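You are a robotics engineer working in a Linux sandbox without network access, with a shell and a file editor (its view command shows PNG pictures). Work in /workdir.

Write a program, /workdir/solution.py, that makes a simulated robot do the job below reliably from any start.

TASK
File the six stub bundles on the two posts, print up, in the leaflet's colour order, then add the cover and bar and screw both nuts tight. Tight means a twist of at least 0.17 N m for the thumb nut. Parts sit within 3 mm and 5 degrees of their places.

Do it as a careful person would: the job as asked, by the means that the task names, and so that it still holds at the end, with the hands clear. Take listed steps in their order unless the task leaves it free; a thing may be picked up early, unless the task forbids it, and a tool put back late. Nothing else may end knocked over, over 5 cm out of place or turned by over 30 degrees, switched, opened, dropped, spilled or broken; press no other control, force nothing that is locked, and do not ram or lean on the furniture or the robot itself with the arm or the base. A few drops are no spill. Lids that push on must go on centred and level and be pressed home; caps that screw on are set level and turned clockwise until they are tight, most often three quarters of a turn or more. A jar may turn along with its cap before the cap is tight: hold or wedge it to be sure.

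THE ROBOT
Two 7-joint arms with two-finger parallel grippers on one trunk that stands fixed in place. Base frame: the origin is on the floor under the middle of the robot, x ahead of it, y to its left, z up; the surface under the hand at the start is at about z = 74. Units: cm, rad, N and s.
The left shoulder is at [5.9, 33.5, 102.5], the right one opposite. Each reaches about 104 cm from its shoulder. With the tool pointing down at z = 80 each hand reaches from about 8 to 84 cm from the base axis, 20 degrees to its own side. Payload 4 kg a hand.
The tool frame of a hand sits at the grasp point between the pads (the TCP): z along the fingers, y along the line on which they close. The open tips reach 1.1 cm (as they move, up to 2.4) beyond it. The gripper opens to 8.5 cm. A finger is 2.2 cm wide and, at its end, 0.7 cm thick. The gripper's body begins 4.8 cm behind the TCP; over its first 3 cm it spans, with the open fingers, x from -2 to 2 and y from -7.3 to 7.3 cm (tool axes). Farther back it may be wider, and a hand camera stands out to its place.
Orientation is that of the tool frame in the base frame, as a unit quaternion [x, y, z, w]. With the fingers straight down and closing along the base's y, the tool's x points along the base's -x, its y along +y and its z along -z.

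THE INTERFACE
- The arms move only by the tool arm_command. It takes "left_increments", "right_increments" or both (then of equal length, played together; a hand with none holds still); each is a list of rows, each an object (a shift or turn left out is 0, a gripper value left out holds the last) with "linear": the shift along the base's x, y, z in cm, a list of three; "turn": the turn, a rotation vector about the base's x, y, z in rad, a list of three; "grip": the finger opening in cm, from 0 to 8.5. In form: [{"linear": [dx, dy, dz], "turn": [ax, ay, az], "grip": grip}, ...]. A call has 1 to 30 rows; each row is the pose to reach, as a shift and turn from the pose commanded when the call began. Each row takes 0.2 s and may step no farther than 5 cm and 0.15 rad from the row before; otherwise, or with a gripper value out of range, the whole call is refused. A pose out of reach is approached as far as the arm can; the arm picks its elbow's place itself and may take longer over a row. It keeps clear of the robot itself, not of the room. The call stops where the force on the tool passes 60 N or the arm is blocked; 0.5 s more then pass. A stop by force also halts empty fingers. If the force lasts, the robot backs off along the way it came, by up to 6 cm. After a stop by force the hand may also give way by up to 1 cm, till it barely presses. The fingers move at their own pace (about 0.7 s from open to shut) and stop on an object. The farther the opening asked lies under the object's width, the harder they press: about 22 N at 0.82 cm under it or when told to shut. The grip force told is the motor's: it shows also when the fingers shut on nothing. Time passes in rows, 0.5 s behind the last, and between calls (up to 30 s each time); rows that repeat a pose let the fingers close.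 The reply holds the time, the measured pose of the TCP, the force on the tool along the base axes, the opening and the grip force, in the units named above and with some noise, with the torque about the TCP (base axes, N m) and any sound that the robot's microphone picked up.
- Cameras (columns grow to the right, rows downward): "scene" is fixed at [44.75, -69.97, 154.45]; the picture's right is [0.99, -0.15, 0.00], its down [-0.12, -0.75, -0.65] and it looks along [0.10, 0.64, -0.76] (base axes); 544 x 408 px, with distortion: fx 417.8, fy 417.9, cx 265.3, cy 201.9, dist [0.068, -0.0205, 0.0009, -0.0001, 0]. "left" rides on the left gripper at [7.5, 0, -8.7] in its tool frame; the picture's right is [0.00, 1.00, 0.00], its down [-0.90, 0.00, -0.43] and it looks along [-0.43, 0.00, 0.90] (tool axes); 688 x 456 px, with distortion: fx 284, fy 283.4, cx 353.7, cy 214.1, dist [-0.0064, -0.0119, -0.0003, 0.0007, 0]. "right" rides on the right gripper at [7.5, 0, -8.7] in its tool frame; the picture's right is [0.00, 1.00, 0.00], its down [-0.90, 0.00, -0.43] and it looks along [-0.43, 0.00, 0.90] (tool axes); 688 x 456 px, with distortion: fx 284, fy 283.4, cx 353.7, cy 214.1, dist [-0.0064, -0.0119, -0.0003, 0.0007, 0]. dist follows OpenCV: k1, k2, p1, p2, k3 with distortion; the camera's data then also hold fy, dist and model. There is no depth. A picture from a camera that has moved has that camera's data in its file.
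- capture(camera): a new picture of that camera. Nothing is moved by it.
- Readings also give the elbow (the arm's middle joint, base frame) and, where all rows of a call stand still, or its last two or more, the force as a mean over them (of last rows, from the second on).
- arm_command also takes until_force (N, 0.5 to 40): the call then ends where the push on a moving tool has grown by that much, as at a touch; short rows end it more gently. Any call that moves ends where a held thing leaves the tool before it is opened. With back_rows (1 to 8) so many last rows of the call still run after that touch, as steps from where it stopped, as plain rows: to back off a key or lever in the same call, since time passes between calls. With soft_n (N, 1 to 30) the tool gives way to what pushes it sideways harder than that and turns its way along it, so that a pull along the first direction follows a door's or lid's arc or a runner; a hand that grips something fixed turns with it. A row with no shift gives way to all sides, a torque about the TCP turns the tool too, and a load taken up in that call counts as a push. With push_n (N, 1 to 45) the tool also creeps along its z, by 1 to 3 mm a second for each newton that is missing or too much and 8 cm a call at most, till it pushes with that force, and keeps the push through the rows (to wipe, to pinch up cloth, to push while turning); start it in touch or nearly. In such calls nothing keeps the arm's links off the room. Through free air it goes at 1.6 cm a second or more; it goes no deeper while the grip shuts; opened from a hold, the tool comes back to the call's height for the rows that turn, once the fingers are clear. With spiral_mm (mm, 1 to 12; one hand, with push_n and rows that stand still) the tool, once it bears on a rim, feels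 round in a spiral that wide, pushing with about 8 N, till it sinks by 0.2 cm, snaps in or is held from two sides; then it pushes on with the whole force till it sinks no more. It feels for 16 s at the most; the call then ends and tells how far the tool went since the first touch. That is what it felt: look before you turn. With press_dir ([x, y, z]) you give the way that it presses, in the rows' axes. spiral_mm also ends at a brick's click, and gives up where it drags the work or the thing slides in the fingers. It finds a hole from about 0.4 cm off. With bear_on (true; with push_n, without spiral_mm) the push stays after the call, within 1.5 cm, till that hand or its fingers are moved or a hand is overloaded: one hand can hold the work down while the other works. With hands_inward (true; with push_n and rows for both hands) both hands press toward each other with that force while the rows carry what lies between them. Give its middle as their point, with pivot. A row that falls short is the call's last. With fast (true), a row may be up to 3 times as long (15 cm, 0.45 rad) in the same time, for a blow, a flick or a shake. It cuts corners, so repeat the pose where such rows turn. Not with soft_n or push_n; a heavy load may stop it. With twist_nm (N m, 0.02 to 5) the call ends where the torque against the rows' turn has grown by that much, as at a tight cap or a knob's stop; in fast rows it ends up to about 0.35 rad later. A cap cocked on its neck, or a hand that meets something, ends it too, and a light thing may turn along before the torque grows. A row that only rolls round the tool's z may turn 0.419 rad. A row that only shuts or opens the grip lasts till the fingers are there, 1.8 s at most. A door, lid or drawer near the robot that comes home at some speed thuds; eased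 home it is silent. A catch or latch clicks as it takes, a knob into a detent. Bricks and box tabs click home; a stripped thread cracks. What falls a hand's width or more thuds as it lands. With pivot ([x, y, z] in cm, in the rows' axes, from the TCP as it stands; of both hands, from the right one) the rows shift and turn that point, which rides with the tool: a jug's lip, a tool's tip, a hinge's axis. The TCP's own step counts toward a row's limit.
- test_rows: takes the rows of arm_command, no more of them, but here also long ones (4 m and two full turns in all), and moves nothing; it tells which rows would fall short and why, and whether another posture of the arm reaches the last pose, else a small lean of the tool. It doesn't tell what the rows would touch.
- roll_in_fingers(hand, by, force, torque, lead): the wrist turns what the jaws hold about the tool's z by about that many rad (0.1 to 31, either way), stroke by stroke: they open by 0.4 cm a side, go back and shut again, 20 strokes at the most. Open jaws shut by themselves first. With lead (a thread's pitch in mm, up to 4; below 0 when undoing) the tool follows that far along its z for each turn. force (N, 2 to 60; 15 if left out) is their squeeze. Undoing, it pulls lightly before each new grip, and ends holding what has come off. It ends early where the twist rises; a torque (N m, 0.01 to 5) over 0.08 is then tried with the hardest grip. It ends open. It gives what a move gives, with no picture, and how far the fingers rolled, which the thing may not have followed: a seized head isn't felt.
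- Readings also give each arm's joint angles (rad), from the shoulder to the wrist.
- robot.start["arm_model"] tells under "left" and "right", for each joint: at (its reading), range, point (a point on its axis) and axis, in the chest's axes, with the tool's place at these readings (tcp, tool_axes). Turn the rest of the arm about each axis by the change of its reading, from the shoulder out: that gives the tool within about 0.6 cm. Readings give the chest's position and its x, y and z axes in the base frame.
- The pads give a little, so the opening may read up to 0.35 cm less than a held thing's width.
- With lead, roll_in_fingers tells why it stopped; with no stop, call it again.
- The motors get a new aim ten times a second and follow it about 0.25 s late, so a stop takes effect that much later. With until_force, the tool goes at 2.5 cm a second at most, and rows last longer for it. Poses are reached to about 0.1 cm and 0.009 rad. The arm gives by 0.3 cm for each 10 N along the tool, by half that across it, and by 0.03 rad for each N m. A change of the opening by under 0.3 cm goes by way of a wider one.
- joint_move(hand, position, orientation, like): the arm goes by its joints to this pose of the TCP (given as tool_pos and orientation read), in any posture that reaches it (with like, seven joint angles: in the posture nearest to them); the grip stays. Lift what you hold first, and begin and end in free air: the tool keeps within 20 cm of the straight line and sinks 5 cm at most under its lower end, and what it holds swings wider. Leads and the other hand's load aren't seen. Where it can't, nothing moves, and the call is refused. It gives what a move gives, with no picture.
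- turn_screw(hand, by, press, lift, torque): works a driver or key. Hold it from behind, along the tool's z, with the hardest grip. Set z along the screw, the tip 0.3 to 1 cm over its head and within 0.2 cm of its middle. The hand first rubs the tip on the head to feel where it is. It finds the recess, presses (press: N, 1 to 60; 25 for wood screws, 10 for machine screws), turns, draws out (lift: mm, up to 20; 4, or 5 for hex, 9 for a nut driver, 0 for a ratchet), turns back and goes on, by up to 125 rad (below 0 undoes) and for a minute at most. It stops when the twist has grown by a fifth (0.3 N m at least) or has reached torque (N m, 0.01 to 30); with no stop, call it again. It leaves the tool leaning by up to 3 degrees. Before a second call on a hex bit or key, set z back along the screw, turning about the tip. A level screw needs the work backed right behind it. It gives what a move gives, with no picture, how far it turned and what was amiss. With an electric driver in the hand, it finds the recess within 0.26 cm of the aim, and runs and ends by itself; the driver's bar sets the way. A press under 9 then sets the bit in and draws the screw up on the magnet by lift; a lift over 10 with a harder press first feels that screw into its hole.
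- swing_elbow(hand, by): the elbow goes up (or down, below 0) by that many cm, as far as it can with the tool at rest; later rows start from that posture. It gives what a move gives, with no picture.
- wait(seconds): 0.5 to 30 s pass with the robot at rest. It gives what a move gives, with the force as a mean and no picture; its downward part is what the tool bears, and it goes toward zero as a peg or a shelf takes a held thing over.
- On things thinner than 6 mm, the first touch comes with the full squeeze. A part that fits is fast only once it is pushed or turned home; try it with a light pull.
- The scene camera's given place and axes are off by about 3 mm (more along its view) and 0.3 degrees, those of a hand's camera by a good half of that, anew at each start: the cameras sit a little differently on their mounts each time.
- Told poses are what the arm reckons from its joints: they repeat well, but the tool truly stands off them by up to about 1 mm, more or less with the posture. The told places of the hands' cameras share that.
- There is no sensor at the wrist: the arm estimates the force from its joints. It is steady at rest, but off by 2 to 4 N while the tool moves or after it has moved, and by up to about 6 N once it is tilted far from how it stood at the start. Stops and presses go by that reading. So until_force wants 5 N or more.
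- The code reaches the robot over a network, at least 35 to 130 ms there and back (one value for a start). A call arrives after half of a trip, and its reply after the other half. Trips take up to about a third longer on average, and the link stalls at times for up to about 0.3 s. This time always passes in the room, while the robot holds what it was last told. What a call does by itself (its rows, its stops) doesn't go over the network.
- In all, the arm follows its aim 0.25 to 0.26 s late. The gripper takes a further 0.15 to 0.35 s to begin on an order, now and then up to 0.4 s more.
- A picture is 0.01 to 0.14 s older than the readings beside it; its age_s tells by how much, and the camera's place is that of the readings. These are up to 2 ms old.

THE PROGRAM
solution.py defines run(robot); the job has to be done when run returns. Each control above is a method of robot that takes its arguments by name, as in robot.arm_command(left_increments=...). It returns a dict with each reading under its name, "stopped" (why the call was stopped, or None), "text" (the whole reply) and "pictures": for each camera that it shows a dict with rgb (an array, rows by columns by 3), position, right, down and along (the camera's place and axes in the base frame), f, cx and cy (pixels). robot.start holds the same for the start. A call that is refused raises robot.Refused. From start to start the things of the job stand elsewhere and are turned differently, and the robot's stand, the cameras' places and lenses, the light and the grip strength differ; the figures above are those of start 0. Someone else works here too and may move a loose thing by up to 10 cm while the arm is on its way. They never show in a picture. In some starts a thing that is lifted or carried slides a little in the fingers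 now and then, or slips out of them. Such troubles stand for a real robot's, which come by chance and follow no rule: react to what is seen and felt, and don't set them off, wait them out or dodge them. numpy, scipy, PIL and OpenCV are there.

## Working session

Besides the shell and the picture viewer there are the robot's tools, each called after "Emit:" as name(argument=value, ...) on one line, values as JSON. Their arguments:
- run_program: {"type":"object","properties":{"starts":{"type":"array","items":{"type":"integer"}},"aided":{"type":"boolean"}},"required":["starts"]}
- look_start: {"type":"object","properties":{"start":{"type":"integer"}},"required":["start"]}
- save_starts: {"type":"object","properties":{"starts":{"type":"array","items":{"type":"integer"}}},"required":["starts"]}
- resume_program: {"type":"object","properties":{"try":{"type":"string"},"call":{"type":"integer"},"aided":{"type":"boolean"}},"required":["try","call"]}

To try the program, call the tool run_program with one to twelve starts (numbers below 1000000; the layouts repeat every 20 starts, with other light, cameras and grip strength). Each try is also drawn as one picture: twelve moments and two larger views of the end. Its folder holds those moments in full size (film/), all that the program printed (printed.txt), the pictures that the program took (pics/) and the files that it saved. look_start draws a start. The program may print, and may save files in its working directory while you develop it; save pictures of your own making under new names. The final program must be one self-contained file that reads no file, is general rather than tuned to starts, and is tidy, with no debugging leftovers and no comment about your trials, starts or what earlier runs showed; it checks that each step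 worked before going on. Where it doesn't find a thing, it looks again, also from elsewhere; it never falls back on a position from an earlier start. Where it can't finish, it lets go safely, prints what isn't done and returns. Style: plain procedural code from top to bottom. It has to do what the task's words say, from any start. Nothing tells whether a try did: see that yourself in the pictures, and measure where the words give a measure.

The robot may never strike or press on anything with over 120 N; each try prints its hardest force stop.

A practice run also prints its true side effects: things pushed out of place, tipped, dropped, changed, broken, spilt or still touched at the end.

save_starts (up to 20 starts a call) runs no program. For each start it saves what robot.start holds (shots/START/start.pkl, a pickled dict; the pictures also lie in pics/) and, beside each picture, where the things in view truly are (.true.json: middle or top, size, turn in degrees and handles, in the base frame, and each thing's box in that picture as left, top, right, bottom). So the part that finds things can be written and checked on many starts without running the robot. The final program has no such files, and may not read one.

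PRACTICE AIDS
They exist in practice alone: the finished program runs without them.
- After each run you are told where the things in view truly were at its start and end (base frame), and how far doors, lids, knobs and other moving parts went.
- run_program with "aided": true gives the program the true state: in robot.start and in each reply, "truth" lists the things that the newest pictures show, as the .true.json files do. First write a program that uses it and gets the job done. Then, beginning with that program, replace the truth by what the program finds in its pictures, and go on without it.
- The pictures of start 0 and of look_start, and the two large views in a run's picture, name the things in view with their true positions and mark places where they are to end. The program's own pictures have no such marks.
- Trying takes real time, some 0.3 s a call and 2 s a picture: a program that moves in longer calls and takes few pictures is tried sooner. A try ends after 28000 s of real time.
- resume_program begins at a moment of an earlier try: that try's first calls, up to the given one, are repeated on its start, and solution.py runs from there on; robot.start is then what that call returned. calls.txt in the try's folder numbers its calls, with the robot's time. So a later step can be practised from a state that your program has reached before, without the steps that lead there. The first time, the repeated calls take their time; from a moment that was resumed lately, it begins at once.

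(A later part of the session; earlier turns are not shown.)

Emit:
run_program(starts=[134,139,122,124,126,128,129,131,132,138,120,133], aided=true)

```text
start 134: the program ran to its end; ended at 866 s after 294 calls; force stops 0; side effects: none; picture: runs/011_start134/film.png
truly, at the start (base frame, cm): two-post bill file middle [60.8, -1.9, 78.4], turned -159.0 degrees; blue stub bundle middle [47.0, -28.2, 74.4], turned 169.0 degrees; yellow stub bundle middle [80.3, 1.5, 74.4], turned -92.0 degrees; orange stub bundle middle [78.0, -26.1, 74.4], turned 88.0 degrees; green stub bundle middle [48.9, 25.7, 74.4], turned 129.0 degrees; pink stub bundle middle [72.1, 42.1, 74.4], turned 17.0 degrees; purple stub bundle middle [65.4, -18.5, 74.4], turned 51.0 degrees; red file cover middle [66.5, 19.5, 75.3], turned -88.0 degrees; clamp bar middle [73.6, 19.8, 75.4], turned -88.0 degrees; thumb nut middle [66.2, -34.3, 74.7], turned -7.0 degrees; thumb nut middle [68.7, -29.4, 74.7], turned -137.0 degrees; cover rest middle [69.3, 19.6, 74.6], turned -88.0 degrees
truly, at the end (base frame, cm): two-post bill file middle [60.8, -1.9, 78.4], turned -159.0 degrees; blue stub bundle middle [60.8, -1.9, 75.8], turned -159.0 degrees; yellow stub bundle middle [60.7, -1.9, 76.7], turned -159.0 degrees; orange stub bundle middle [60.8, -1.9, 77.6], turned -159.0 degrees; green stub bundle middle [60.9, -2.0, 78.5], turned -159.0 degrees; pink stub bundle middle [60.7, -2.0, 79.4], turned -159.0 degrees; purple stub bundle middle [60.8, -2.0, 80.3], turned -159.0 degrees; red file cover middle [60.8, -2.0, 80.9], turned -159.0 degrees; clamp bar middle [61.3, -3.5, 81.3], turned -159.0 degrees; thumb nut middle [64.6, -2.2, 82.2], turned -104.0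 degrees; thumb nut middle [58.1, -4.7, 82.2], turned 26.0 degrees
Filed blue, yellow, orange, green, pink, purple, the cover and the bar; both nuts are tight.

start 139: the program ran to its end; ended at 1054 s after 389 calls; force stops 0; side effects: none; picture: runs/011_start139/film.png
truly, at the start (base frame, cm): two-post bill file middle [61.4, -8.2, 78.4], turned -93.0 degrees; blue stub bundle middle [62.5, -43.4, 74.4], turned 82.0 degrees; yellow stub bundle middle [82.0, 25.3, 74.4], turned 55.0 degrees; orange stub bundle middle [61.4, -29.1, 74.4], turned -4.0 degrees; green stub bundle middle [49.9, 34.6, 74.4], turned 88.0 degrees; pink stub bundle middle [78.5, -12.4, 74.4], turned -90.0 degrees; purple stub bundle middle [44.3, -2.0, 74.4], turned 71.0 degrees; red file cover middle [59.0, 20.0, 75.3], turned -92.0 degrees; clamp bar middle [66.1, 19.8, 75.4], turned -92.0 degrees; thumb nut middle [63.3, 6.3, 74.7], turned 26.0 degrees; thumb nut middle [40.2, -34.7, 74.7], turned 123.0 degrees; cover rest middle [61.8, 19.9, 74.6], turned -92.0 degrees
truly, at the end (base frame, cm): two-post bill file middle [61.4, -8.1, 78.4], turned -93.0 degrees; blue stub bundle middle [61.5, -8.1, 75.8], turned -93.0 degrees; yellow stub bundle middle [61.4, -8.1, 76.7], turned -93.0 degrees; orange stub bundle middle [61.5, -8.1, 77.6], turned -93.0 degrees; green stub bundle middle [61.5, -8.1, 78.5], turned -93.0 degrees; pink stub bundle middle [61.5, -8.1, 79.4], turned -93.0 degrees; purple stub bundle middle [61.5, -8.1, 80.3], turned -93.0 degrees; red file cover middle [61.5, -8.1, 80.9], turned -93.0 degrees; clamp bar middle [63.0, -8.3, 81.3], turned -93.0 degrees; thumb nut middle [63.2, -4.7, 82.2], turned -93.0 degrees; thumb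 nut middle [62.9, -11.7, 82.2], turned -31.0 degrees
Filed blue, yellow, orange, green, pink, purple, the cover and the bar; both nuts are tight.

start 122: the program ran to its end; ended at 1269 s after 423 calls; force stops 0; side effects: none; picture: runs/011_start122/film.png
truly, at the start (base frame, cm): two-post bill file middle [51.3, -29.3, 78.4], turned 2.0 degrees; blue stub bundle middle [65.8, -47.3, 74.4], turned 163.0 degrees; yellow stub bundle middle [55.9, 23.3, 74.4], turned 54.0 degrees; orange stub bundle middle [76.3, -32.8, 74.4], turned 70.0 degrees; green stub bundle middle [73.4, 28.7, 74.4], turned 148.0 degrees; pink stub bundle middle [42.8, 3.3, 74.4], turned 153.0 degrees; purple stub bundle middle [70.8, -10.1, 74.4], turned -81.0 degrees; red file cover middle [79.1, 11.9, 75.3], turned -90.0 degrees; clamp bar middle [86.2, 11.9, 75.4], turned -90.0 degrees; thumb nut middle [53.6, -14.5, 74.7], turned -86.0 degrees; thumb nut middle [74.4, -21.0, 74.7], turned -79.0 degrees
truly, at the end (base frame, cm): two-post bill file middle [51.3, -29.3, 78.4], turned 2.0 degrees; blue stub bundle middle [51.4, -29.3, 75.8], turned 2.0 degrees; yellow stub bundle middle [51.3, -29.2, 76.7], turned 2.0 degrees; orange stub bundle middle [51.3, -29.2, 77.6], turned 2.0 degrees; green stub bundle middle [51.3, -29.3, 78.5], turned 2.0 degrees; pink stub bundle middle [51.3, -29.4, 79.4], turned 2.0 degrees; purple stub bundle middle [51.3, -29.3, 80.3], turned 2.0 degrees; red file cover middle [51.2, -29.3, 80.9], turned 2.0 degrees; clamp bar middle [51.2, -27.6, 81.3], turned -178.0 degrees; thumb nut middle [54.7, -27.6, 82.2], turned 55.0 degrees; thumb nut middle [47.7, -27.8, 82.2], turned 168.0 degrees
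Filed blue, yellow, orange, green, pink, purple, the cover and the bar; both nuts are tight.

start 124: the program ran to its end; ended at 1145 s after 472 calls; force stops 0; side effects: none; picture: runs/011_start124/film.png
truly, at the start (base frame, cm): two-post bill file middle [65.6, -13.8, 78.4], turned -11.0 degrees; blue stub bundle middle [77.5, -43.3, 74.4], turned -163.0 degrees; yellow stub bundle middle [58.4, 15.7, 74.4], turned 177.0 degrees; orange stub bundle middle [58.9, -31.5, 74.4], turned 77.0 degrees; green stub bundle middle [40.9, 22.2, 74.4], turned 60.0 degrees; pink stub bundle middle [40.1, -12.2, 74.4], turned -17.0 degrees; purple stub bundle middle [39.3, -26.4, 74.4], turned -84.0 degrees; red file cover middle [71.7, 7.0, 75.3], turned -90.0 degrees; clamp bar middle [78.8, 7.0, 75.4], turned -90.0 degrees; thumb nut middle [64.1, 0.1, 74.7], turned 118.0 degrees; thumb nut middle [78.3, -27.1, 74.7], turned 53.0 degrees
truly, at the end (base frame, cm): two-post bill file middle [65.6, -13.7, 78.4], turned -11.0 degrees; blue stub bundle middle [65.7, -13.7, 75.8], turned -11.0 degrees; yellow stub bundle middle [65.6, -13.7, 76.7], turned -11.0 degrees; orange stub bundle middle [65.6, -13.7, 77.6], turned -11.0 degrees; green stub bundle middle [65.6, -13.7, 78.5], turned -11.0 degrees; pink stub bundle middle [65.7, -13.6, 79.4], turned -11.0 degrees; purple stub bundle middle [65.7, -13.7, 80.3], turned -11.0 degrees; red file cover middle [65.5, -13.7, 80.9], turned -11.0 degrees; clamp bar middle [66.0, -12.2, 81.3], turned 169.0 degrees; thumb nut middle [69.4, -12.8, 82.2], turned -68.0 degrees; thumb nut middle [62.5, -11.5, 82.2], turned -60.0 degrees
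Filed blue, yellow, orange, green, pink, purple, the cover and the bar; both nuts are tight.

start 126: the program ran to its end; ended at 984 s after 382 calls; force stops 0; side effects: none; picture: runs/011_start126/film.png
truly, at the start (base frame, cm): two-post bill file middle [42.0, 16.5, 78.4], turned -158.0 degrees; blue stub bundle middle [61.3, -34.0, 74.4], turned 21.0 degrees; yellow stub bundle middle [58.1, 12.2, 74.4], turned -79.0 degrees; orange stub bundle middle [67.3, -13.4, 74.4], turned -128.0 degrees; green stub bundle middle [61.3, 33.5, 74.4], turned -106.0 degrees; pink stub bundle middle [39.2, 39.5, 74.4], turned -114.0 degrees; purple stub bundle middle [44.7, -31.3, 74.4], turned -100.0 degrees; red file cover middle [75.4, 19.1, 75.3], turned -66.0 degrees; clamp bar middle [81.8, 22.0, 75.4], turned -66.0 degrees; thumb nut middle [50.1, -9.1, 74.7], turned 74.0 degrees; thumb nut middle [44.3, -3.2, 74.7], turned 151.0 degrees
truly, at the end (base frame, cm): two-post bill file middle [42.0, 16.4, 78.4], turned -158.0 degrees; blue stub bundle middle [42.0, 16.4, 75.8], turned -158.0 degrees; yellow stub bundle middle [42.1, 16.3, 76.7], turned -158.0 degrees; orange stub bundle middle [42.0, 16.4, 77.6], turned -158.0 degrees; green stub bundle middle [41.9, 16.3, 78.5], turned -158.0 degrees; pink stub bundle middle [42.0, 16.3, 79.4], turned -158.0 degrees; purple stub bundle middle [41.9, 16.3, 80.3], turned -158.0 degrees; red file cover middle [42.0, 16.4, 80.9], turned -159.0 degrees; clamp bar middle [42.5, 14.9, 81.3], turned 22.0 degrees; thumb nut middle [45.8, 16.2, 82.2], turned -45.0 degrees; thumb nut middle [39.3, 13.6, 82.2], turned -58.0 degrees
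Filed blue, yellow, orange, green, pink, purple, the cover and the bar; both nuts are tight.

start 128: the program ran to its end; ended at 986 s after 363 calls; force stops 0; side effects: none; picture: runs/011_start128/film.png
truly, at the start (base frame, cm): two-post bill file middle [62.1, -12.8, 78.4], turned -105.0 degrees; blue stub bundle middle [70.4, -42.6, 74.4], turned 80.0 degrees; yellow stub bundle middle [60.8, 6.8, 74.4], turned -77.0 degrees; orange stub bundle middle [37.7, -31.8, 74.4], turned -127.0 degrees; green stub bundle middle [39.8, 15.6, 74.4], turned -84.0 degrees; pink stub bundle middle [43.6, -6.4, 74.4], turned -149.0 degrees; purple stub bundle middle [58.1, -32.2, 74.4], turned 100.0 degrees; red file cover middle [74.8, 14.7, 75.3], turned -115.0 degrees; clamp bar middle [81.2, 11.6, 75.4], turned -115.0 degrees; thumb nut middle [77.3, -9.1, 74.7], turned -84.0 degrees; thumb nut middle [78.2, -33.5, 74.7], turned -180.0 degrees; cover rest middle [77.3, 13.5, 74.6], turned -115.0 degrees
truly, at the end (base frame, cm): two-post bill file middle [62.1, -12.8, 78.4], turned -105.0 degrees; blue stub bundle middle [62.1, -12.9, 75.8], turned -105.0 degrees; yellow stub bundle middle [62.2, -12.8, 76.7], turned -105.0 degrees; orange stub bundle middle [62.2, -12.9, 77.6], turned -105.0 degrees; green stub bundle middle [62.2, -12.9, 78.5], turned -105.0 degrees; pink stub bundle middle [62.2, -12.8, 79.4], turned -105.0 degrees; purple stub bundle middle [62.2, -12.8, 80.3], turned -105.0 degrees; red file cover middle [62.1, -12.9, 80.9], turned -105.0 degrees; clamp bar middle [63.7, -13.2, 81.3], turned -105.0 degrees; thumb nut middle [64.5, -9.9, 82.2], turned 174.0 degrees; thumb nut middle [62.7, -16.6, 82.2], turned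 42.0 degrees
Filed blue, yellow, orange, green, pink, purple, the cover and the bar; both nuts are tight.

start 129: the program ran to its end; ended at 1024 s after 367 calls; force stops 0; side effects: none; picture: runs/011_start129/film.png
truly, at the start (base frame, cm): two-post bill file middle [70.0, -12.6, 78.4], turned -80.0 degrees; blue stub bundle middle [44.6, -45.1, 74.4], turned 179.0 degrees; yellow stub bundle middle [49.8, -13.7, 74.4], turned 158.0 degrees; orange stub bundle middle [70.3, -43.5, 74.4], turned -80.0 degrees; green stub bundle middle [71.7, 31.1, 74.4], turned 144.0 degrees; pink stub bundle middle [64.8, 7.3, 74.4], turned -84.0 degrees; purple stub bundle middle [60.1, -37.2, 74.4], turned -95.0 degrees; red file cover middle [82.2, 11.1, 75.3], turned -123.0 degrees; clamp bar middle [88.1, 7.2, 75.4], turned -123.0 degrees; thumb nut middle [52.8, -28.4, 74.7], turned 33.0 degrees; thumb nut middle [56.5, -23.8, 74.7], turned 176.0 degrees
truly, at the end (base frame, cm): two-post bill file middle [70.0, -12.6, 78.4], turned -81.0 degrees; blue stub bundle middle [70.1, -12.6, 75.8], turned -80.0 degrees; yellow stub bundle middle [70.0, -12.6, 76.7], turned -80.0 degrees; orange stub bundle middle [70.1, -12.6, 77.6], turned -80.0 degrees; green stub bundle middle [70.1, -12.6, 78.5], turned -80.0 degrees; pink stub bundle middle [70.1, -12.6, 79.4], turned -80.0 degrees; purple stub bundle middle [70.1, -12.6, 80.3], turned -81.0 degrees; red file cover middle [70.1, -12.5, 80.9], turned -80.0 degrees
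Filed blue, yellow, orange, green, pink, purple, the cover and the bar; both nuts are tight.

start 131: the program ran to its end; ended at 918 s after 321 calls; force stops 0; side effects: none; picture: runs/011_start131/film.png
truly, at the start (base frame, cm): two-post bill file middle [67.6, -13.9, 78.4], turned -32.0 degrees; blue stub bundle middle [49.5, -44.6, 74.4], turned 1.0 degrees; yellow stub bundle middle [57.9, 5.5, 74.4], turned -102.0 degrees; orange stub bundle middle [46.8, -12.7, 74.4], turned 178.0 degrees; green stub bundle middle [78.2, 24.7, 74.4], turned 9.0 degrees; pink stub bundle middle [56.4, 24.2, 74.4], turned 115.0 degrees; purple stub bundle middle [42.2, -30.3, 74.4], turned -100.0 degrees; red file cover middle [73.9, 8.5, 75.3], turned -74.0 degrees; clamp bar middle [80.7, 10.5, 75.4], turned -74.0 degrees; thumb nut middle [54.3, -31.0, 74.7], turned -97.0 degrees; thumb nut middle [69.2, -31.2, 74.7], turned 143.0 degrees
truly, at the end (base frame, cm): two-post bill file middle [67.6, -13.9, 78.4], turned -32.0 degrees; blue stub bundle middle [67.7, -13.8, 75.8], turned -32.0 degrees; yellow stub bundle middle [67.6, -13.9, 76.7], turned -32.0 degrees; orange stub bundle middle [67.6, -13.8, 77.6], turned -32.0 degrees; green stub bundle middle [67.6, -13.8, 78.5], turned -32.0 degrees; pink stub bundle middle [67.7, -13.8, 79.4], turned -32.0 degrees; purple stub bundle middle [67.7, -13.8, 80.3], turned -32.0 degrees; red file cover middle [67.6, -13.8, 80.9], turned -32.0 degrees; clamp bar middle [68.5, -12.6, 81.3], turned -32.0 degrees; thumb nut middle [65.5, -10.6, 82.2], turned 176.0 degrees; thumb nut middle [71.4, -14.4, 82.2], turned 5.0 degrees
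Filed blue, yellow, orange, green, pink, purple, the cover and the bar; both nuts are tight.

start 132: the program ran to its end; ended at 969 s after 367 calls; force stops 0; side effects: none; picture: runs/011_start132/film.png
truly, at the start (base frame, cm): two-post bill file middle [65.6, -6.5, 78.4], turned -7.0 degrees; blue stub bundle middle [67.6, -20.8, 74.4], turned -146.0 degrees; yellow stub bundle middle [54.8, 17.0, 74.4], turned 109.0 degrees; orange stub bundle middle [57.1, -41.1, 74.4], turned 101.0 degrees; green stub bundle middle [79.6, 27.7, 74.4], turned -159.0 degrees; pink stub bundle middle [40.0, 33.0, 74.4], turned 124.0 degrees; purple stub bundle middle [42.8, -17.9, 74.4], turned 27.0 degrees; red file cover middle [71.7, 12.0, 75.3], turned -90.0 degrees; clamp bar middle [78.8, 12.0, 75.4], turned -90.0 degrees; thumb nut middle [69.4, -53.5, 74.7], turned -148.0 degrees; thumb nut middle [67.5, -33.5, 74.7], turned 130.0 degrees; cover rest middle [74.5, 12.0, 74.6], turned -90.0 degrees
truly, at the end (base frame, cm): two-post bill file middle [65.6, -6.5, 78.4], turned -7.0 degrees; blue stub bundle middle [65.6, -6.5, 75.8], turned -8.0 degrees; yellow stub bundle middle [65.6, -6.5, 76.7], turned -8.0 degrees; orange stub bundle middle [65.6, -6.4, 77.6], turned -8.0 degrees; green stub bundle middle [65.7, -6.6, 78.5], turned -7.0 degrees; pink stub bundle middle [65.7, -6.6, 79.4], turned -7.0 degrees; purple stub bundle middle [65.5, -6.4, 80.3], turned -8.0 degrees; red file cover middle [65.6, -6.4, 80.9], turned -7.0 degrees; clamp bar middle [65.9, -4.8, 81.3], turned -7.0 degrees; thumb nut middle [62.3, -4.4, 82.2], turned 136.0 degrees; thumb nut middle [69.3, -5.3, 82.2], turned -59.0 degrees
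Filed blue, yellow, orange, green, pink, purple, the cover and the bar; both nuts are tight.

start 138: the program ran to its end; ended at 866 s after 314 calls; force stops 0; side effects: none; picture: runs/011_start138/film.png
truly, at the start (base frame, cm): two-post bill file middle [62.3, -25.6, 78.4], turned -91.0 degrees; blue stub bundle middle [37.7, -50.1, 74.4], turned -77.0 degrees; yellow stub bundle middle [64.0, -3.6, 74.4], turned -97.0 degrees; orange stub bundle middle [71.9, -45.4, 74.4], turned -92.0 degrees; green stub bundle middle [59.3, 15.9, 74.4], turned -58.0 degrees; pink stub bundle middle [52.6, -3.1, 74.4], turned 94.0 degrees; purple stub bundle middle [42.9, -25.7, 74.4], turned -169.0 degrees; red file cover middle [77.1, -2.0, 75.3], turned -104.0 degrees; clamp bar middle [84.0, -3.7, 75.4], turned -104.0 degrees; thumb nut middle [73.9, -17.6, 74.7], turned 113.0 degrees; thumb nut middle [76.6, -25.4, 74.7], turned -73.0 degrees
truly, at the end (base frame, cm): two-post bill file middle [62.4, -25.5, 78.4], turned -91.0 degrees; blue stub bundle middle [62.4, -25.5, 75.8], turned -90.0 degrees; yellow stub bundle middle [62.4, -25.6, 76.7], turned -91.0 degrees; orange stub bundle middle [62.4, -25.5, 77.6], turned -90.0 degrees; green stub bundle middle [62.4, -25.6, 78.5], turned -91.0 degrees; pink stub bundle middle [62.4, -25.5, 79.4], turned -90.0 degrees; purple stub bundle middle [62.4, -25.6, 80.3], turned -91.0 degrees; red file cover middle [62.4, -25.6, 80.9], turned -90.0 degrees; clamp bar middle [64.0, -25.5, 81.3], turned -91.0 degrees; thumb nut middle [64.0, -22.1, 82.2], turned -5.0 degrees; thumb nut middle [63.9, -29.1, 82.2], turned 118.0 degrees
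Filed blue, yellow, orange, green, pink, purple, the cover and the bar; both nuts are tight.

start 120: the program ran to its end; ended at 500 s after 345 calls; force stops 0; side effects: none; picture: runs/011_start120/film.png
truly, at the start (base frame, cm): two-post bill file middle [45.7, 3.1, 78.4], turned -161.0 degrees; blue stub bundle middle [71.0, -33.0, 74.4], turned 55.0 degrees; yellow stub bundle middle [62.5, 14.0, 74.4], turned -92.0 degrees; orange stub bundle middle [67.6, -3.7, 74.4], turned -120.0 degrees; green stub bundle middle [49.3, 31.9, 74.4], turned -165.0 degrees; pink stub bundle middle [45.5, 17.7, 74.4], turned 13.0 degrees; purple stub bundle middle [46.7, -33.9, 74.4], turned 32.0 degrees; red file cover middle [77.8, 19.4, 75.3], turned -117.0 degrees; clamp bar middle [84.1, 16.1, 75.4], turned -117.0 degrees; thumb nut middle [76.9, 5.0, 74.7], turned -15.0 degrees; thumb nut middle [55.8, -9.2, 74.7], turned 117.0 degrees
truly, at the end (base frame, cm): two-post bill file middle [45.7, 3.1, 78.4], turned -161.0 degrees; blue stub bundle middle [64.1, -24.0, 74.4], turned 60.0 degrees; yellow stub bundle middle [62.5, 14.0, 74.4], turned -92.0 degrees; orange stub bundle middle [67.6, -3.7, 74.4], turned -120.0 degrees; green stub bundle middle [49.3, 31.9, 74.4], turned -165.0 degrees; pink stub bundle middle [45.5, 17.7, 74.4], turned 13.0 degrees; purple stub bundle middle [46.7, -33.9, 74.4], turned 32.0 degrees; red file cover middle [77.8, 19.4, 75.3], turned -117.0 degrees; clamp bar middle [84.1, 16.1, 75.4], turned -117.0 degrees; thumb nut middle [55.8, -9.2, 74.7], turned 117.0 degrees
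Stopped: blue could not be put on the file. Not on the file: blue, green, orange, pink, purple, yellow, cover, bar, first nut, second nut. Nuts not tight: 2.

start 133: the program ran to its end; ended at 2456 s after 894 calls; force stops 0; side effects: none; picture: runs/011_start133/film.png
truly, at the start (base frame, cm): two-post bill file middle [63.9, 3.2, 78.4], turned -118.0 degrees; blue stub bundle middle [50.3, -29.5, 74.4], turned -42.0 degrees; yellow stub bundle middle [64.0, 24.9, 74.4], turned -95.0 degrees; orange stub bundle middle [70.8, -24.1, 74.4], turned -90.0 degrees; green stub bundle middle [58.2, 37.2, 74.4], turned -180.0 degrees; pink stub bundle middle [45.4, 20.5, 74.4], turned -87.0 degrees; purple stub bundle middle [47.4, -3.0, 74.4], turned 89.0 degrees; red file cover middle [73.2, 26.4, 75.3], turned -83.0 degrees; clamp bar middle [80.3, 27.3, 75.4], turned -83.0 degrees; thumb nut middle [57.7, -18.2, 74.7], turned -88.0 degrees; thumb nut middle [62.2, -29.0, 74.7], turned -163.0 degrees; cover rest middle [76.0, 26.8, 74.6], turned -83.0 degrees
truly, at the end (base frame, cm): two-post bill file middle [63.9, 3.2, 78.4], turned -118.0 degrees; blue stub bundle middle [63.9, 3.2, 75.8], turned -119.0 degrees; yellow stub bundle middle [63.9, 3.1, 76.7], turned -118.0 degrees; orange stub bundle middle [63.9, 3.2, 77.6], turned -118.0 degrees; green stub bundle middle [63.9, 3.1, 78.5], turned -118.0 degrees; pink stub bundle middle [63.9, 3.2, 79.4], turned -118.0 degrees; purple stub bundle middle [63.8, 3.2, 80.3], turned -118.0 degrees; red file cover middle [63.9, 3.2, 80.9], turned -118.0 degrees; clamp bar middle [58.3, 0.3, 75.6], turned -119.0 degrees; thumb nut middle [57.7, -18.2, 74.7], turned -88.0 degrees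; thumb nut middle [62.2, -29.0, 74.7], turned -163.0 degrees
Stopped: bar could not be put on the file. Not on the file: bar, first nut, second nut. Nuts not tight: 2.
```

```bash
cd /workdir; cat dev/show.sh; cat dev/part.sh; for d in runs/011_*; do echo "== $d"; grep -v '^ *\. \|^\[\|^      ' $d/log.txt | cut -c1-160; done
```

```text
# show.sh RUN : compact log
grep -v '^    \. ' $(ls /workdir/runs/$1/log.txt /workdir/runs/$1/printed.txt 2>/dev/null | head -1) | grep -v -E 'fit_load|fit_file|fit_part|\] grasp |sighting|=====|ink 0\.[123]|ink 0\.0[5-9]|leaflet|calibration|lies_at|feel_table|\] table|ASKEW' | sed "s/'time_s': [0-9.]*, //; s/the twist at the wrist rose to the torque asked for/TORQUE/; s/^ *//" | grep -v -E "TORQUE|fingers rolled|screw_down|on purpose" | cut -c1-150
echo "pokes:" $(awk '/=== add_part/{if(n!="")printf "%s:%d ",n,c; n=$5;c=0} /find_posts [lr] .*touch/{c++} END{print n":"c}' $(ls /workdir/runs/$1/log.txt /workdir/runs/$1/printed.txt 2>/dev/null | head -1))
echo "slides:" $(awk '/=== add_part/{if(n!="")printf "%s:%d ",n,c; n=$5;c=0} /slide_down [lr] /{c++} END{print n":"c}' $(ls /workdir/runs/$1/log.txt /workdir/runs/$1/printed.txt 2>/dev/null | head -1))
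# part.sh RUNDIR FROM TO
awk -v a=$2 -v b=$3 '{ if ($1==".") n=$2; else if ($1 ~ /^\[[0-9]+$/) n=substr($1,2); if (n+0>=a && n+0<=b) print }' $(ls /workdir/runs/$1/log.txt /workdir/runs/$1/printed.txt 2>/dev/null | head -1) | sed 's/; the commanded.*//; s/^    //; s/ (left hand)//; s/ (right hand)//' | cut -c1-190
== runs/011_start120
Stopped: blue could not be put on the file. Not on the file: blue, green, orange, pink, purple, yellow, cover, bar, first nut, second nut. Nuts not tight: 2.
== runs/011_start122
orange: it left the fingers
green: it left the fingers
pink: it left the fingers
Filed blue, yellow, orange, green, pink, purple, the cover and the bar; both nuts are tight.
== runs/011_start124
yellow: it jammed on the posts
orange: it left the fingers
orange: it slid in the fingers
cover: stopped in row 7 (right hand): the held thing left the tool; the commanded pose is now the measured one
cover: it left the fingers
cover: it left the fingers
Filed blue, yellow, orange, green, pink, purple, the cover and the bar; both nuts are tight.
== runs/011_start126
yellow: it left the fingers
orange: it left the fingers
cover: it left the fingers
cover: it left the fingers
Filed blue, yellow, orange, green, pink, purple, the cover and the bar; both nuts are tight.
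== runs/011_start128
Filed blue, yellow, orange, green, pink, purple, the cover and the bar; both nuts are tight.
== runs/011_start129
yellow: the fingers did not close on it
Filed blue, yellow, orange, green, pink, purple, the cover and the bar; both nuts are tight.
== runs/011_start131
Filed blue, yellow, orange, green, pink, purple, the cover and the bar; both nuts are tight.
== runs/011_start132
Filed blue, yellow, orange, green, pink, purple, the cover and the bar; both nuts are tight.
== runs/011_start133
blue: dropped on purpose
yellow: dropped on purpose
orange: dropped on purpose
orange: it left the fingers
green: it left the fingers
green: it left the fingers
pink: dropped on purpose
purple: dropped on purpose
cover: dropped on purpose
cover: the fingers did not close on it
bar: dropped on purpose
bar: row 1 steps farther than a row can; nothing moved
bar: the right arm fell short of its goal
bar: the right arm fell short of its goal
bar: the right arm fell short of its goal
bar: no hand can get at it
bar: row 1 steps farther than a row can; nothing moved
bar: no hand can get at it
bar: no hand can get at it
bar: the fingers did not close on it
bar: the left arm fell short of its goal
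Stopped: bar could not be put on the file. Not on the file: bar, first nut, second nut. Nuts not tight: 2.
== runs/011_start134
Filed blue, yellow, orange, green, pink, purple, the cover and the bar; both nuts are tight.
== runs/011_start138
Filed blue, yellow, orange, green, pink, purple, the cover and the bar; both nuts are tight.
== runs/011_start139
green: it left the fingers
green: it left the fingers
green: it left the fingers
Filed blue, yellow, orange, green, pink, purple, the cover and the bar; both nuts are tight.
```

```bash
cd /workdir; grep -v '^ *\. ' runs/011_start120/log.txt | cut -c1-200 | head -90
```

```text
[3 5s] leaflet ('(92.77 -14.11 87.16 y-86.7 t59.9)', ['blue', 'yellow', 'orange', 'green', 'pink', 'purple'])
[16 23s] sighting file (45.47 3.13 75.41 y-160.7 t0.0) 2.6s
[16 23s] sighting blue (71.38 -33.10 74.18 y55.3 t0.1) 0.8s
[16 23s] sighting green (49.15 31.70 74.98 y-165.5 t0.0) 0.1s
[16 23s] sighting orange (67.38 -3.81 74.90 y-119.8 t0.0) 0.5s
[16 23s] sighting pink (45.35 17.69 74.94 y13.1 t0.0) 0.4s
[16 23s] sighting purple (46.86 -34.08 74.14 y31.9 t0.0) 0.5s
[16 23s] sighting yellow (62.40 13.83 75.07 y-91.9 t0.1) 0.2s
[16 23s] sighting cover (77.46 19.33 75.56 y-117.2 t0.0) 1.2s
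[16 23s] sighting bar (83.86 16.13 75.71 y62.9 t0.0) 16.4s
[16 23s] sighting first nut (76.93 4.69 75.41 y-0.0 t0.0) 0.3s
[16 23s] sighting second nut (55.73 -9.29 75.38 y0.0 t0.0) 0.6s
[18 52s] felt 74.04 feel_table
[19 54s] table 74.0385866002431
[29 66s] calibration left [-0.08  0.13  0.1  -0.15  0.15 -0.02  0.23  0.09  0.9 ]
[40 82s] calibration right [ 0.01 -0.23 -0.05  0.15 -0.04  0.05 -0.54 -0.65 -1.28]
[42 86s] sighting file (45.67 3.06 75.44 y-162.6 t0.0) 0.7s
[42 86s] =========== add_part blue
[42 86s] grasp blue right [ 71.37 -33.1   75.32] lean [ 0.1  -0.06  0.  ] yaw -125 0.0s
[53 106s] grasp blue right [ 66.08 -24.04  76.04] lean [ 0. -0.  0.] yaw -120 0.0s
[55 107s] fit_part blue (65.96 -24.06 74.21 y59.8 t0.0) b0.83 moved 0.73 TRUE blue s [66.0, -24.1] top74.9 y60.0 t0
[55 107s] grasp blue right [ 65.96 -24.06  75.31] lean [ 0.    0.02 -0.  ] yaw -120 0.0s
[65 122s] grasp blue right [ 64.04 -23.99  76.04] lean [ 0. -0.  0.] yaw -120 0.0s
[67 124s] fit_part blue (63.95 -23.92 74.15 y60.4 t0.0) b1.00 moved 0.79 TRUE blue s [64.0, -24.0] top74.9 y60.0 t0
[67 124s] grasp blue right [ 63.95 -23.92  75.25] lean [ 0.01 -0.02  0.  ] yaw -120 0.0s
[77 139s] grasp blue right [ 63.96 -24.    76.04] lean [ 0. -0.  0.] yaw -120 0.0s
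[79 140s] fit_part blue (63.82 -23.95 75.04 y59.9 t0.0) b0.06 moved 0.18 TRUE blue s [64.0, -24.0] top74.9 y60.0 t0
[85 145s] sighting blue (64.05 -24.04 74.26 y59.6 t0.0) 0.2s
[85 145s] AROUND blue ('(64.04 -24.03 74.23 y59.7 t1.0)', 'TRUE blue s [64.0, -24.0] top74.9 y60.0 t0')
[85 145s] grasp blue right [ 64.06 -24.04  75.33] lean [ 0.69  0.78 -0.  ] yaw -120 0.0s
[96 162s] grasp blue right [ 64.05 -24.    76.04] lean [ 0. -0.  0.] yaw -120 0.0s
[98 163s] fit_part blue (64.53 -24.31 74.16 y59.6 t0.1) b1.00 moved 0.96 TRUE blue s [64.6, -24.3] top74.9 y60.0 t0
[98 163s] grasp blue right [ 64.53 -24.31  75.26] lean [ 0.06 -0.02  0.  ] yaw -120 0.0s
[108 180s] grasp blue right [ 64.04 -24.    76.04] lean [ 0. -0.  0.] yaw -120 0.0s
[110 181s] fit_part blue (64.04 -23.97 74.15 y60.0 t0.1) b1.00 moved 0.78 TRUE blue s [64.1, -23.9] top74.9 y60.0 t0
[110 181s] grasp blue right [ 64.04 -23.98  75.25] lean [ 0.08 -0.05  0.  ] yaw -120 0.0s
[120 196s] grasp blue right [ 64.   -24.03  76.04] lean [ 0. -0.  0.] yaw -120 0.0s
[122 197s] fit_part blue (64.06 -23.94 74.18 y60.1 t0.1) b1.00 moved 0.76 TRUE blue s [64.1, -24.0] top74.9 y60.0 t0
[122 197s] grasp blue right [ 64.06 -23.94  75.28] lean [ 0.05 -0.05  0.  ] yaw -120 0.0s
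[132 213s] grasp blue right [ 64.01 -24.    76.04] lean [ 0. -0.  0.] yaw -120 0.0s
[134 214s] fit_part blue (63.76 -23.89 74.96 y60.1 t0.0) b0.10 moved 0.27 TRUE blue s [63.9, -24.0] top74.9 y60.0 t0
[140 219s] sighting blue (63.90 -23.92 74.22 y60.2 t0.0) 0.1s
[140 219s] AROUND blue ('(63.90 -23.93 74.26 y60.1 t0.4)', 'TRUE blue s [63.9, -24.0] top74.9 y60.0 t0')
[140 219s] grasp blue right [ 63.9  -23.93  75.36] lean [-0.16 -0.33  0.  ] yaw -120 0.0s
[151 236s] grasp blue right [ 64.04 -23.96  76.04] lean [ 0. -0.  0.] yaw -120 0.0s
[153 237s] fit_part blue (63.95 -23.81 74.15 y59.8 t0.1) b1.00 moved 0.81 TRUE blue s [64.0, -23.8] top74.9 y60.0 t0
[153 237s] grasp blue right [ 63.95 -23.81  75.25] lean [-0.08  0.06  0.  ] yaw -120 0.0s
[163 253s] grasp blue right [ 63.99 -24.    76.04] lean [ 0. -0.  0.] yaw -120 0.0s
[165 254s] fit_part blue (64.09 -23.96 74.19 y60.0 t0.0) b1.00 moved 0.76 TRUE blue s [64.1, -24.0] top74.9 y60.0 t0
[165 254s] grasp blue right [ 64.09 -23.96  75.29] lean [ 0.01 -0.01  0.  ] yaw -120 0.0s
[175 269s] grasp blue right [ 64.08 -24.03  76.04] lean [ 0. -0.  0.] yaw -120 0.0s
[177 270s] fit_part blue (64.01 -23.95 74.18 y59.8 t0.1) b1.00 moved 0.76 TRUE blue s [64.0, -24.0] top74.9 y60.0 t0
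[177 270s] grasp blue right [ 64.01 -23.95  75.28] lean [ 0.06 -0.03  0.  ] yaw -120 0.0s
[187 285s] grasp blue right [ 64.02 -23.98  76.04] lean [ 0. -0.  0.] yaw -120 0.0s
[189 286s] fit_part blue (64.09 -23.91 74.20 y59.8 t0.1) b0.78 moved 0.74 TRUE blue s [64.1, -24.0] top74.9 y60.0 t0
[189 286s] grasp blue right [ 64.09 -23.91  75.3 ] lean [-0.12  0.08  0.  ] yaw -120 0.0s
[199 301s] grasp blue right [ 64.04 -23.99  76.04] lean [ 0. -0.  0.] yaw -120 0.0s
[201 302s] fit_part blue (64.13 -23.98 74.25 y60.3 t0.1) b0.79 moved 0.69 TRUE blue s [64.1, -24.1] top74.9 y60.0 t0
[201 302s] grasp blue right [ 64.13 -23.98  75.35] lean [-0.13  0.06  0.  ] yaw -120 0.0s
[211 318s] grasp blue right [ 64.01 -24.04  76.04] lean [ 0. -0.  0.] yaw -120 0.0s
[213 319s] fit_part blue (63.99 -24.00 74.19 y60.4 t0.1) b0.90 moved 0.75 TRUE blue s [64.0, -24.0] top74.9 y60.0 t0
[213 319s] grasp blue right [ 63.99 -24.    75.29] lean [ 0.05 -0.02  0.  ] yaw -120 0.0s
[223 335s] grasp blue right [ 64.05 -23.97  76.04] lean [ 0. -0.  0.] yaw -120 0.0s
[225 336s] fit_part blue (64.26 -23.84 74.41 y59.9 t0.2) b0.73 moved 0.58 TRUE blue s [64.1, -24.0] top74.9 y60.0 t0
[225 336s] grasp blue right [ 64.26 -23.84  76.04] lean [ 0. -0.  0.] yaw -120 0.0s
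[225 336s] ink 0.302
[230 342s] fit_load blue held [-0.28 -0.03  1.86] [  -0.37    0.27 -179.98] (64.08 -24.02 74.13 y59.9 t0.3) TRUE blue s [64.1, -24.0] top74.9 y60.0 t0
[235 350s] grasp blue right [ 63.98 -23.98  76.04] lean [ 0. -0.  0.] yaw -120 0.0s
[237 351s] fit_part blue (64.07 -23.96 74.17 y60.3 t0.1) b1.00 moved 0.77 TRUE blue s [64.0, -24.0] top74.9 y60.0 t0
[237 351s] grasp blue right [ 64.07 -23.96  75.27] lean [ 0.1  -0.07  0.  ] yaw -120 0.0s
[247 366s] grasp blue right [ 64.05 -24.01  76.04] lean [ 0. -0.  0.] yaw -120 0.0s
[249 367s] fit_part blue (63.98 -23.99 74.18 y59.9 t0.1) b1.00 moved 0.77 TRUE blue s [64.0, -24.0] top74.9 y60.0 t0
[249 367s] grasp blue right [ 63.98 -23.99  75.28] lean [ 0.09 -0.04  0.  ] yaw -120 0.0s
[259 382s] grasp blue right [ 64.06 -23.97  76.04] lean [ 0. -0.  0.] yaw -120 0.0s
[261 383s] fit_part blue (64.16 -24.01 74.19 y59.6 t0.1) b0.83 moved 0.76 TRUE blue s [64.2, -24.1] top74.9 y60.0 t0
[261 383s] grasp blue right [ 64.16 -24.01  75.29] lean [-0.06  0.05  0.  ] yaw -120 0.0s
[271 397s] grasp blue right [ 64.01 -23.98  76.04] lean [ 0. -0.  0.] yaw -120 0.0s
[273 398s] fit_part blue (64.10 -23.98 74.17 y60.1 t0.0) b0.84 moved 0.78 TRUE blue s [64.1, -24.0] top74.9 y60.0 t0
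[273 398s] grasp blue right [ 64.1  -23.98  75.27] lean [-0.04  0.02  0.  ] yaw -120 0.0s
[283 414s] grasp blue right [ 64.   -24.    76.04] lean [ 0. -0.  0.] yaw -120 0.0s
[285 415s] fit_part blue (64.04 -24.03 74.20 y59.9 t0.0) b1.00 moved 0.74 TRUE blue s [64.0, -24.1] top74.9 y60.0 t0
[285 415s] grasp blue right [ 64.04 -24.03  75.3 ] lean [ 0.01 -0.    0.  ] yaw -120 0.0s
[295 431s] grasp blue right [ 64.07 -23.99  76.04] lean [ 0. -0.  0.] yaw -120 0.0s
[297 432s] fit_part blue (64.05 -23.97 74.17 y60.4 t0.0) b1.00 moved 0.76 TRUE blue s [64.1, -24.0] top74.9 y60.0 t0
[297 432s] grasp blue right [ 64.05 -23.97  75.27] lean [ 0.04 -0.03  0.  ] yaw -120 0.0s
[307 448s] grasp blue right [ 63.99 -24.01  76.04] lean [ 0. -0.  0.] yaw -120 0.0s
[309 449s] fit_part blue (64.01 -23.89 74.18 y60.0 t0.0) b1.00 moved 0.76 TRUE blue s [64.0, -23.9] top74.9 y60.0 t0
[309 449s] grasp blue right [ 64.01 -23.89  75.28] lean [ 0.01 -0.02  0.  ] yaw -120 0.0s
[319 464s] grasp blue right [ 64.05 -24.02  76.04] lean [ 0. -0.  0.] yaw -120 0.0s
[321 465s] fit_part blue (64.06 -23.97 74.18 y59.9 t0.1) b1.00 moved 0.76 TRUE blue s [64.1, -24.0] top74.9 y60.0 t0
```

```bash
cd /workdir; ls runs/011_start120 | head -30; cat dev/mont.py; cat dev/off.py; bash dev/part.sh 011_start120 42 66
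```

```text
calls.txt
film
film.png
job_042.pkl
log.txt
o001_c055_part_blue.jpg
o002_c067_part_blue.jpg
o003_c079_part_blue.jpg
o004_c085_around_blue.jpg
o005_c085_around_blue.jpg
o006_c085_around_blue.jpg
o007_c098_part_blue.jpg
o008_c110_part_blue.jpg
o009_c122_part_blue.jpg
o010_c134_part_blue.jpg
o011_c140_around_blue.jpg
o012_c140_around_blue.jpg
o013_c140_around_blue.jpg
o014_c153_part_blue.jpg
o015_c165_part_blue.jpg
o016_c177_part_blue.jpg
o017_c189_part_blue.jpg
o018_c201_part_blue.jpg
o019_c213_part_blue.jpg
o020_c225_part_blue.jpg
o021_c230_load_blue.jpg
o022_c237_part_blue.jpg
o023_c249_part_blue.jpg
o024_c261_part_blue.jpg
o025_c273_part_blue.jpg
import sys,cv2,numpy as np
# usage: mont.py out cols scale rot files...
out,cols,scale,rot=sys.argv[1],int(sys.argv[2]),float(sys.argv[3]),int(sys.argv[4])
ims=[]
for f in sys.argv[5:]:
    crop=None
    if ':' in f:
        f,c=f.split(':'); crop=list(map(int,c.split(',')))
    im=cv2.imread(f)
    if crop: im=im[crop[1]:crop[3],crop[0]:crop[2]]
    if rot: im=im[::-1,::-1]
    im=cv2.resize(im,None,fx=scale,fy=scale,interpolation=cv2.INTER_CUBIC if scale>1 else cv2.INTER_AREA)
    cv2.putText(im,'/'.join(f.split('/')[-3::2] if 'pics' in f else f.split('/')[-2:])[:-4],(3,12),0,0.4,(0,255,255),1)
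    ims.append(im)
H=max(i.shape[0] for i in ims);W=max(i.shape[1] for i in ims)
rows=-(-len(ims)//cols)
M=np.zeros((rows*H,cols*W,3),np.uint8)
for k,i in enumerate(ims): M[k//cols*H:k//cols*H+i.shape[0],k%cols*W:k%cols*W+i.shape[1]]=i
cv2.imwrite(out,M)
import json, pickle, glob, os, sys, time
for f in sorted(glob.glob('/workdir/dev/s[0-9]_*.py')): exec(compile(open(f).read(), f, 'exec'))
np.set_printoptions(precision=2, suppress=True, linewidth=200)
def tool_from(d, h): return frame(d[h+'_tool_pos'], Rotation.from_quat(d[h+'_orientation']).as_matrix())
def fake_job(d):
    return {'now': dict(d), 'table': 74.0, 'correction': {h: np.zeros(9) for h in SIDE}, 'mount': {h: inverse(tool_from(d,h)) @ told_camera_pose(d['pictures'][h]) for h in SIDE}, 'things': {}, 'stack': []}
NAMES = {'two':'file','red':'cover','cla':'bar','thu':'nut','blu':'blue','yel':'yellow','ora':'orange','gre':'green','pin':'pink','pur':'purple','cov':'rest','fil':'leaflet'}
def truth_of(s):
    T = {}
    for c in ['scene','left','right']:
        for t in json.load(open(f'/workdir/shots/{s%20}/pics/000_{c}.true.json'))['things']:
            n = NAMES[t['name'][:3]]
            T[(n, tuple(t['centre']))] = flat(t['centre'][0], t['centre'][1], 75.4 if n=='file' else t['foot_top_z'][1], np.radians(t['yaw']))
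    return [(k[0], v) for k, v in T.items()]
def draw(view, items, scale=1):
    im = cv2.resize(np.ascontiguousarray(view['lens']['rgb'][:,:,::-1]), None, fx=scale, fy=scale, interpolation=cv2.INTER_CUBIC)
    m = cv2.resize(view['masked'].astype(np.uint8), None, fx=scale, fy=scale, interpolation=cv2.INTER_NEAREST)
    cv2.drawContours(im, cv2.findContours(m, cv2.RETR_LIST, cv2.CHAIN_APPROX_SIMPLE)[0], -1, (255,128,0), 1)
    for model, pose, text in items:
        X = apply(pose, model[:, :3]); px = (project(view, X)+0.5)*scale-0.5
        for q, v in zip(px, visible(view, X)):
            if v: cv2.circle(im, (int(q[0]*16), int(q[1]*16)), 14, (0,255,0), -1, cv2.LINE_AA, 4)
        cv2.putText(im, text, tuple(np.clip(px.mean(0),-9999,9999).astype(int).tolist()), 0, 0.45, (0,0,255), 1)
    return im
def tile(ims, cols):
    H=max(i.shape[0] for i in ims);W=max(i.shape[1] for i in ims); M=np.zeros((-(-len(ims)//cols)*H,cols*W,3),np.uint8)
    for k,i in enumerate(ims): M[k//cols*H:k//cols*H+i.shape[0],k%cols*W:k%cols*W+i.shape[1]]=i
    return M
def load_view(run, n):
    d=pickle.load(open(glob.glob(f'/workdir/runs/{run:03d}_*/view_{n:03d}.pkl')[0],'rb')); job=d['job']; job['now']=d['now']; job['truth']=d['truth']
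    return job, d['hand'], make_view(job,d['hand'],d['picture'])
def P(pose): return "(%.2f %.2f %.2f y%.1f t%.1f)" % (*pose[:3, 3], np.degrees(yaw_of(pose)), np.degrees(tilt_of(pose)))
def lv(run, n):
    d=pickle.load(open(f'/workdir/runs/{run}/view_{n:03d}.pkl','rb')); job=d['job']; job['now']=d['now']; job['truth']=d['truth']
    return job, d['hand'], make_view(job,d['hand'],d['picture'])
def drops():
    import re
    out=[]
    for s in (0,16,7,13,19):
        L=[l for l in open(f'/workdir/runs/009_start{s}/printed.txt') if 'DROPPED' in l or 'TRUTH' in l]
        for i,l in enumerate(L):
            m=re.match(r'\[(\d+) .*DROPPED (.*) \(',l)
            if m: out.append((f'009_start{s}',int(m[1]),m[2],L[i+(2 if m[2]=='second nut' else 1)].split('TRUTH')[1].strip()))
    return out
[42 86s] sighting file (45.67 3.06 75.44 y-162.6 t0.0) 0.7s
[42 86s] =========== add_part blue
[42 86s] grasp blue right [ 71.37 -33.1   75.32] lean [ 0.1  -0.06  0.  ] yaw -125 0.0s
. 43 approach>travel r [71.37, -33.18, 81.31] w6.92 g0 F[-0.6, 2.4, 0.7] Tz-0.01 q7=0.83 89.8s  
. 44 pick_up>travel r [71.42, -33.1, 77.2] w6.92 g0 F[-0.6, 1.0, 2.0] Tz0.06 q7=0.82 90.8s  
. 45 carry>pick_up r [71.41, -33.1, 75.63] w6.92 g0 F[-3.0, 0.9, 2.5] Tz0.05 q7=0.82 93.2s stopped in row 8: touch
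. 46 carry>pick_up r [71.41, -33.09, 75.62] w6.95 g1 F[-2.4, 1.1, 6.6] Tz0.03 q7=0.82 94.0s  
. 47 close_on>set_grip r [71.41, -32.96, 75.97] w5.59 g37 F[-3.5, 2.4, 10.8] Tz0.03 q7=0.82 96.6s  
. 48 carry>pick_up r [71.25, -32.93, 79.23] w5.59 g36 F[-1.1, 1.3, -0.5] Tz0.02 q7=0.82 97.7s  
. 49 pick_up>rise r [71.17, -32.94, 87.07] w5.59 g37 F[-0.2, 1.7, 0.5] Tz0.05 q7=0.84 98.8s  
. 50 put_down>travel r [66.02, -23.8, 79.9] w5.59 g37 F[-1.0, 0.7, 2.5] Tz0.09 q7=0.72 101.5s  
. 51 carry>put_down r [66.11, -23.9, 76.19] w5.59 g37 F[-1.7, 1.2, 1.1] Tz0.06 q7=0.71 104.0s  
. 52 let_go>set_grip r [66.11, -23.9, 76.2] w7.00 g0 F[-1.2, 0.8, 1.4] Tz0.10 q7=0.71 105.2s  
. 53 carry>put_down r [66.09, -23.85, 80.23] w7.00 g0 F[-0.8, 1.1, 0.9] Tz-0.01 q7=0.72 106.1s  
[53 106s] grasp blue right [ 66.08 -24.04  76.04] lean [ 0. -0.  0.] yaw -120 0.0s
. 54 approach>travel r [66.12, -24.09, 82.01] w7.00 g0 F[-0.7, 1.1, 1.8] Tz0.03 q7=0.73 107.1s  
[55 107s] fit_part blue (65.96 -24.06 74.21 y59.8 t0.0) b0.83 moved 0.73 TRUE blue s [66.0, -24.1] top74.9 y60.0 t0
[55 107s] grasp blue right [ 65.96 -24.06  75.31] lean [ 0.    0.02 -0.  ] yaw -120 0.0s
. 56 pick_up>travel r [65.97, -24.1, 77.21] w7.00 g0 F[-1.2, 1.6, 2.1] Tz0.09 q7=0.71 108.5s  
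. 57 carry>pick_up r [66.06, -24.04, 75.63] w6.83 g0 F[-2.2, 1.0, 2.6] Tz0.18 q7=0.71 110.8s stopped in row 8: touch
. 58 carry>pick_up r [66.04, -24.03, 75.62] w6.89 g2 F[-1.7, 0.8, 6.9] Tz0.17 q7=0.71 111.6s  
. 59 close_on>set_grip r [65.98, -23.93, 75.98] w5.59 g38 F[-0.6, 1.2, 13.3] Tz-0.03 q7=0.71 113.3s  
. 60 carry>pick_up r [65.78, -23.89, 79.2] w5.59 g37 F[-0.8, 1.3, 0.3] Tz0.08 q7=0.71 114.5s  
. 61 pick_up>rise r [65.67, -23.92, 87.12] w5.59 g37 F[-0.1, 1.2, 1.6] Tz0.10 q7=0.74 115.6s  
. 62 put_down>travel r [64.0, -23.87, 79.88] w5.59 g37 F[0.5, 1.6, 1.9] Tz0.04 q7=0.70 117.8s  
. 63 carry>put_down r [64.06, -23.86, 76.22] w5.59 g37 F[-0.8, 1.6, 1.5] Tz0.19 q7=0.70 120.4s  
. 64 let_go>set_grip r [64.06, -23.86, 76.24] w6.89 g0 F[-1.1, 0.8, 2.0] Tz0.16 q7=0.70 121.5s  
. 65 carry>put_down r [64.02, -23.92, 80.27] w6.89 g0 F[-0.5, 1.0, 0.8] Tz0.04 q7=0.71 122.5s  
[65 122s] grasp blue right [ 64.04 -23.99  76.04] lean [ 0. -0.  0.] yaw -120 0.0s
. 66 approach>travel r [64.01, -23.99, 82.03] w6.89 g0 F[-0.1, -0.2, 0.6] Tz0.18 q7=0.72 123.5s  
```

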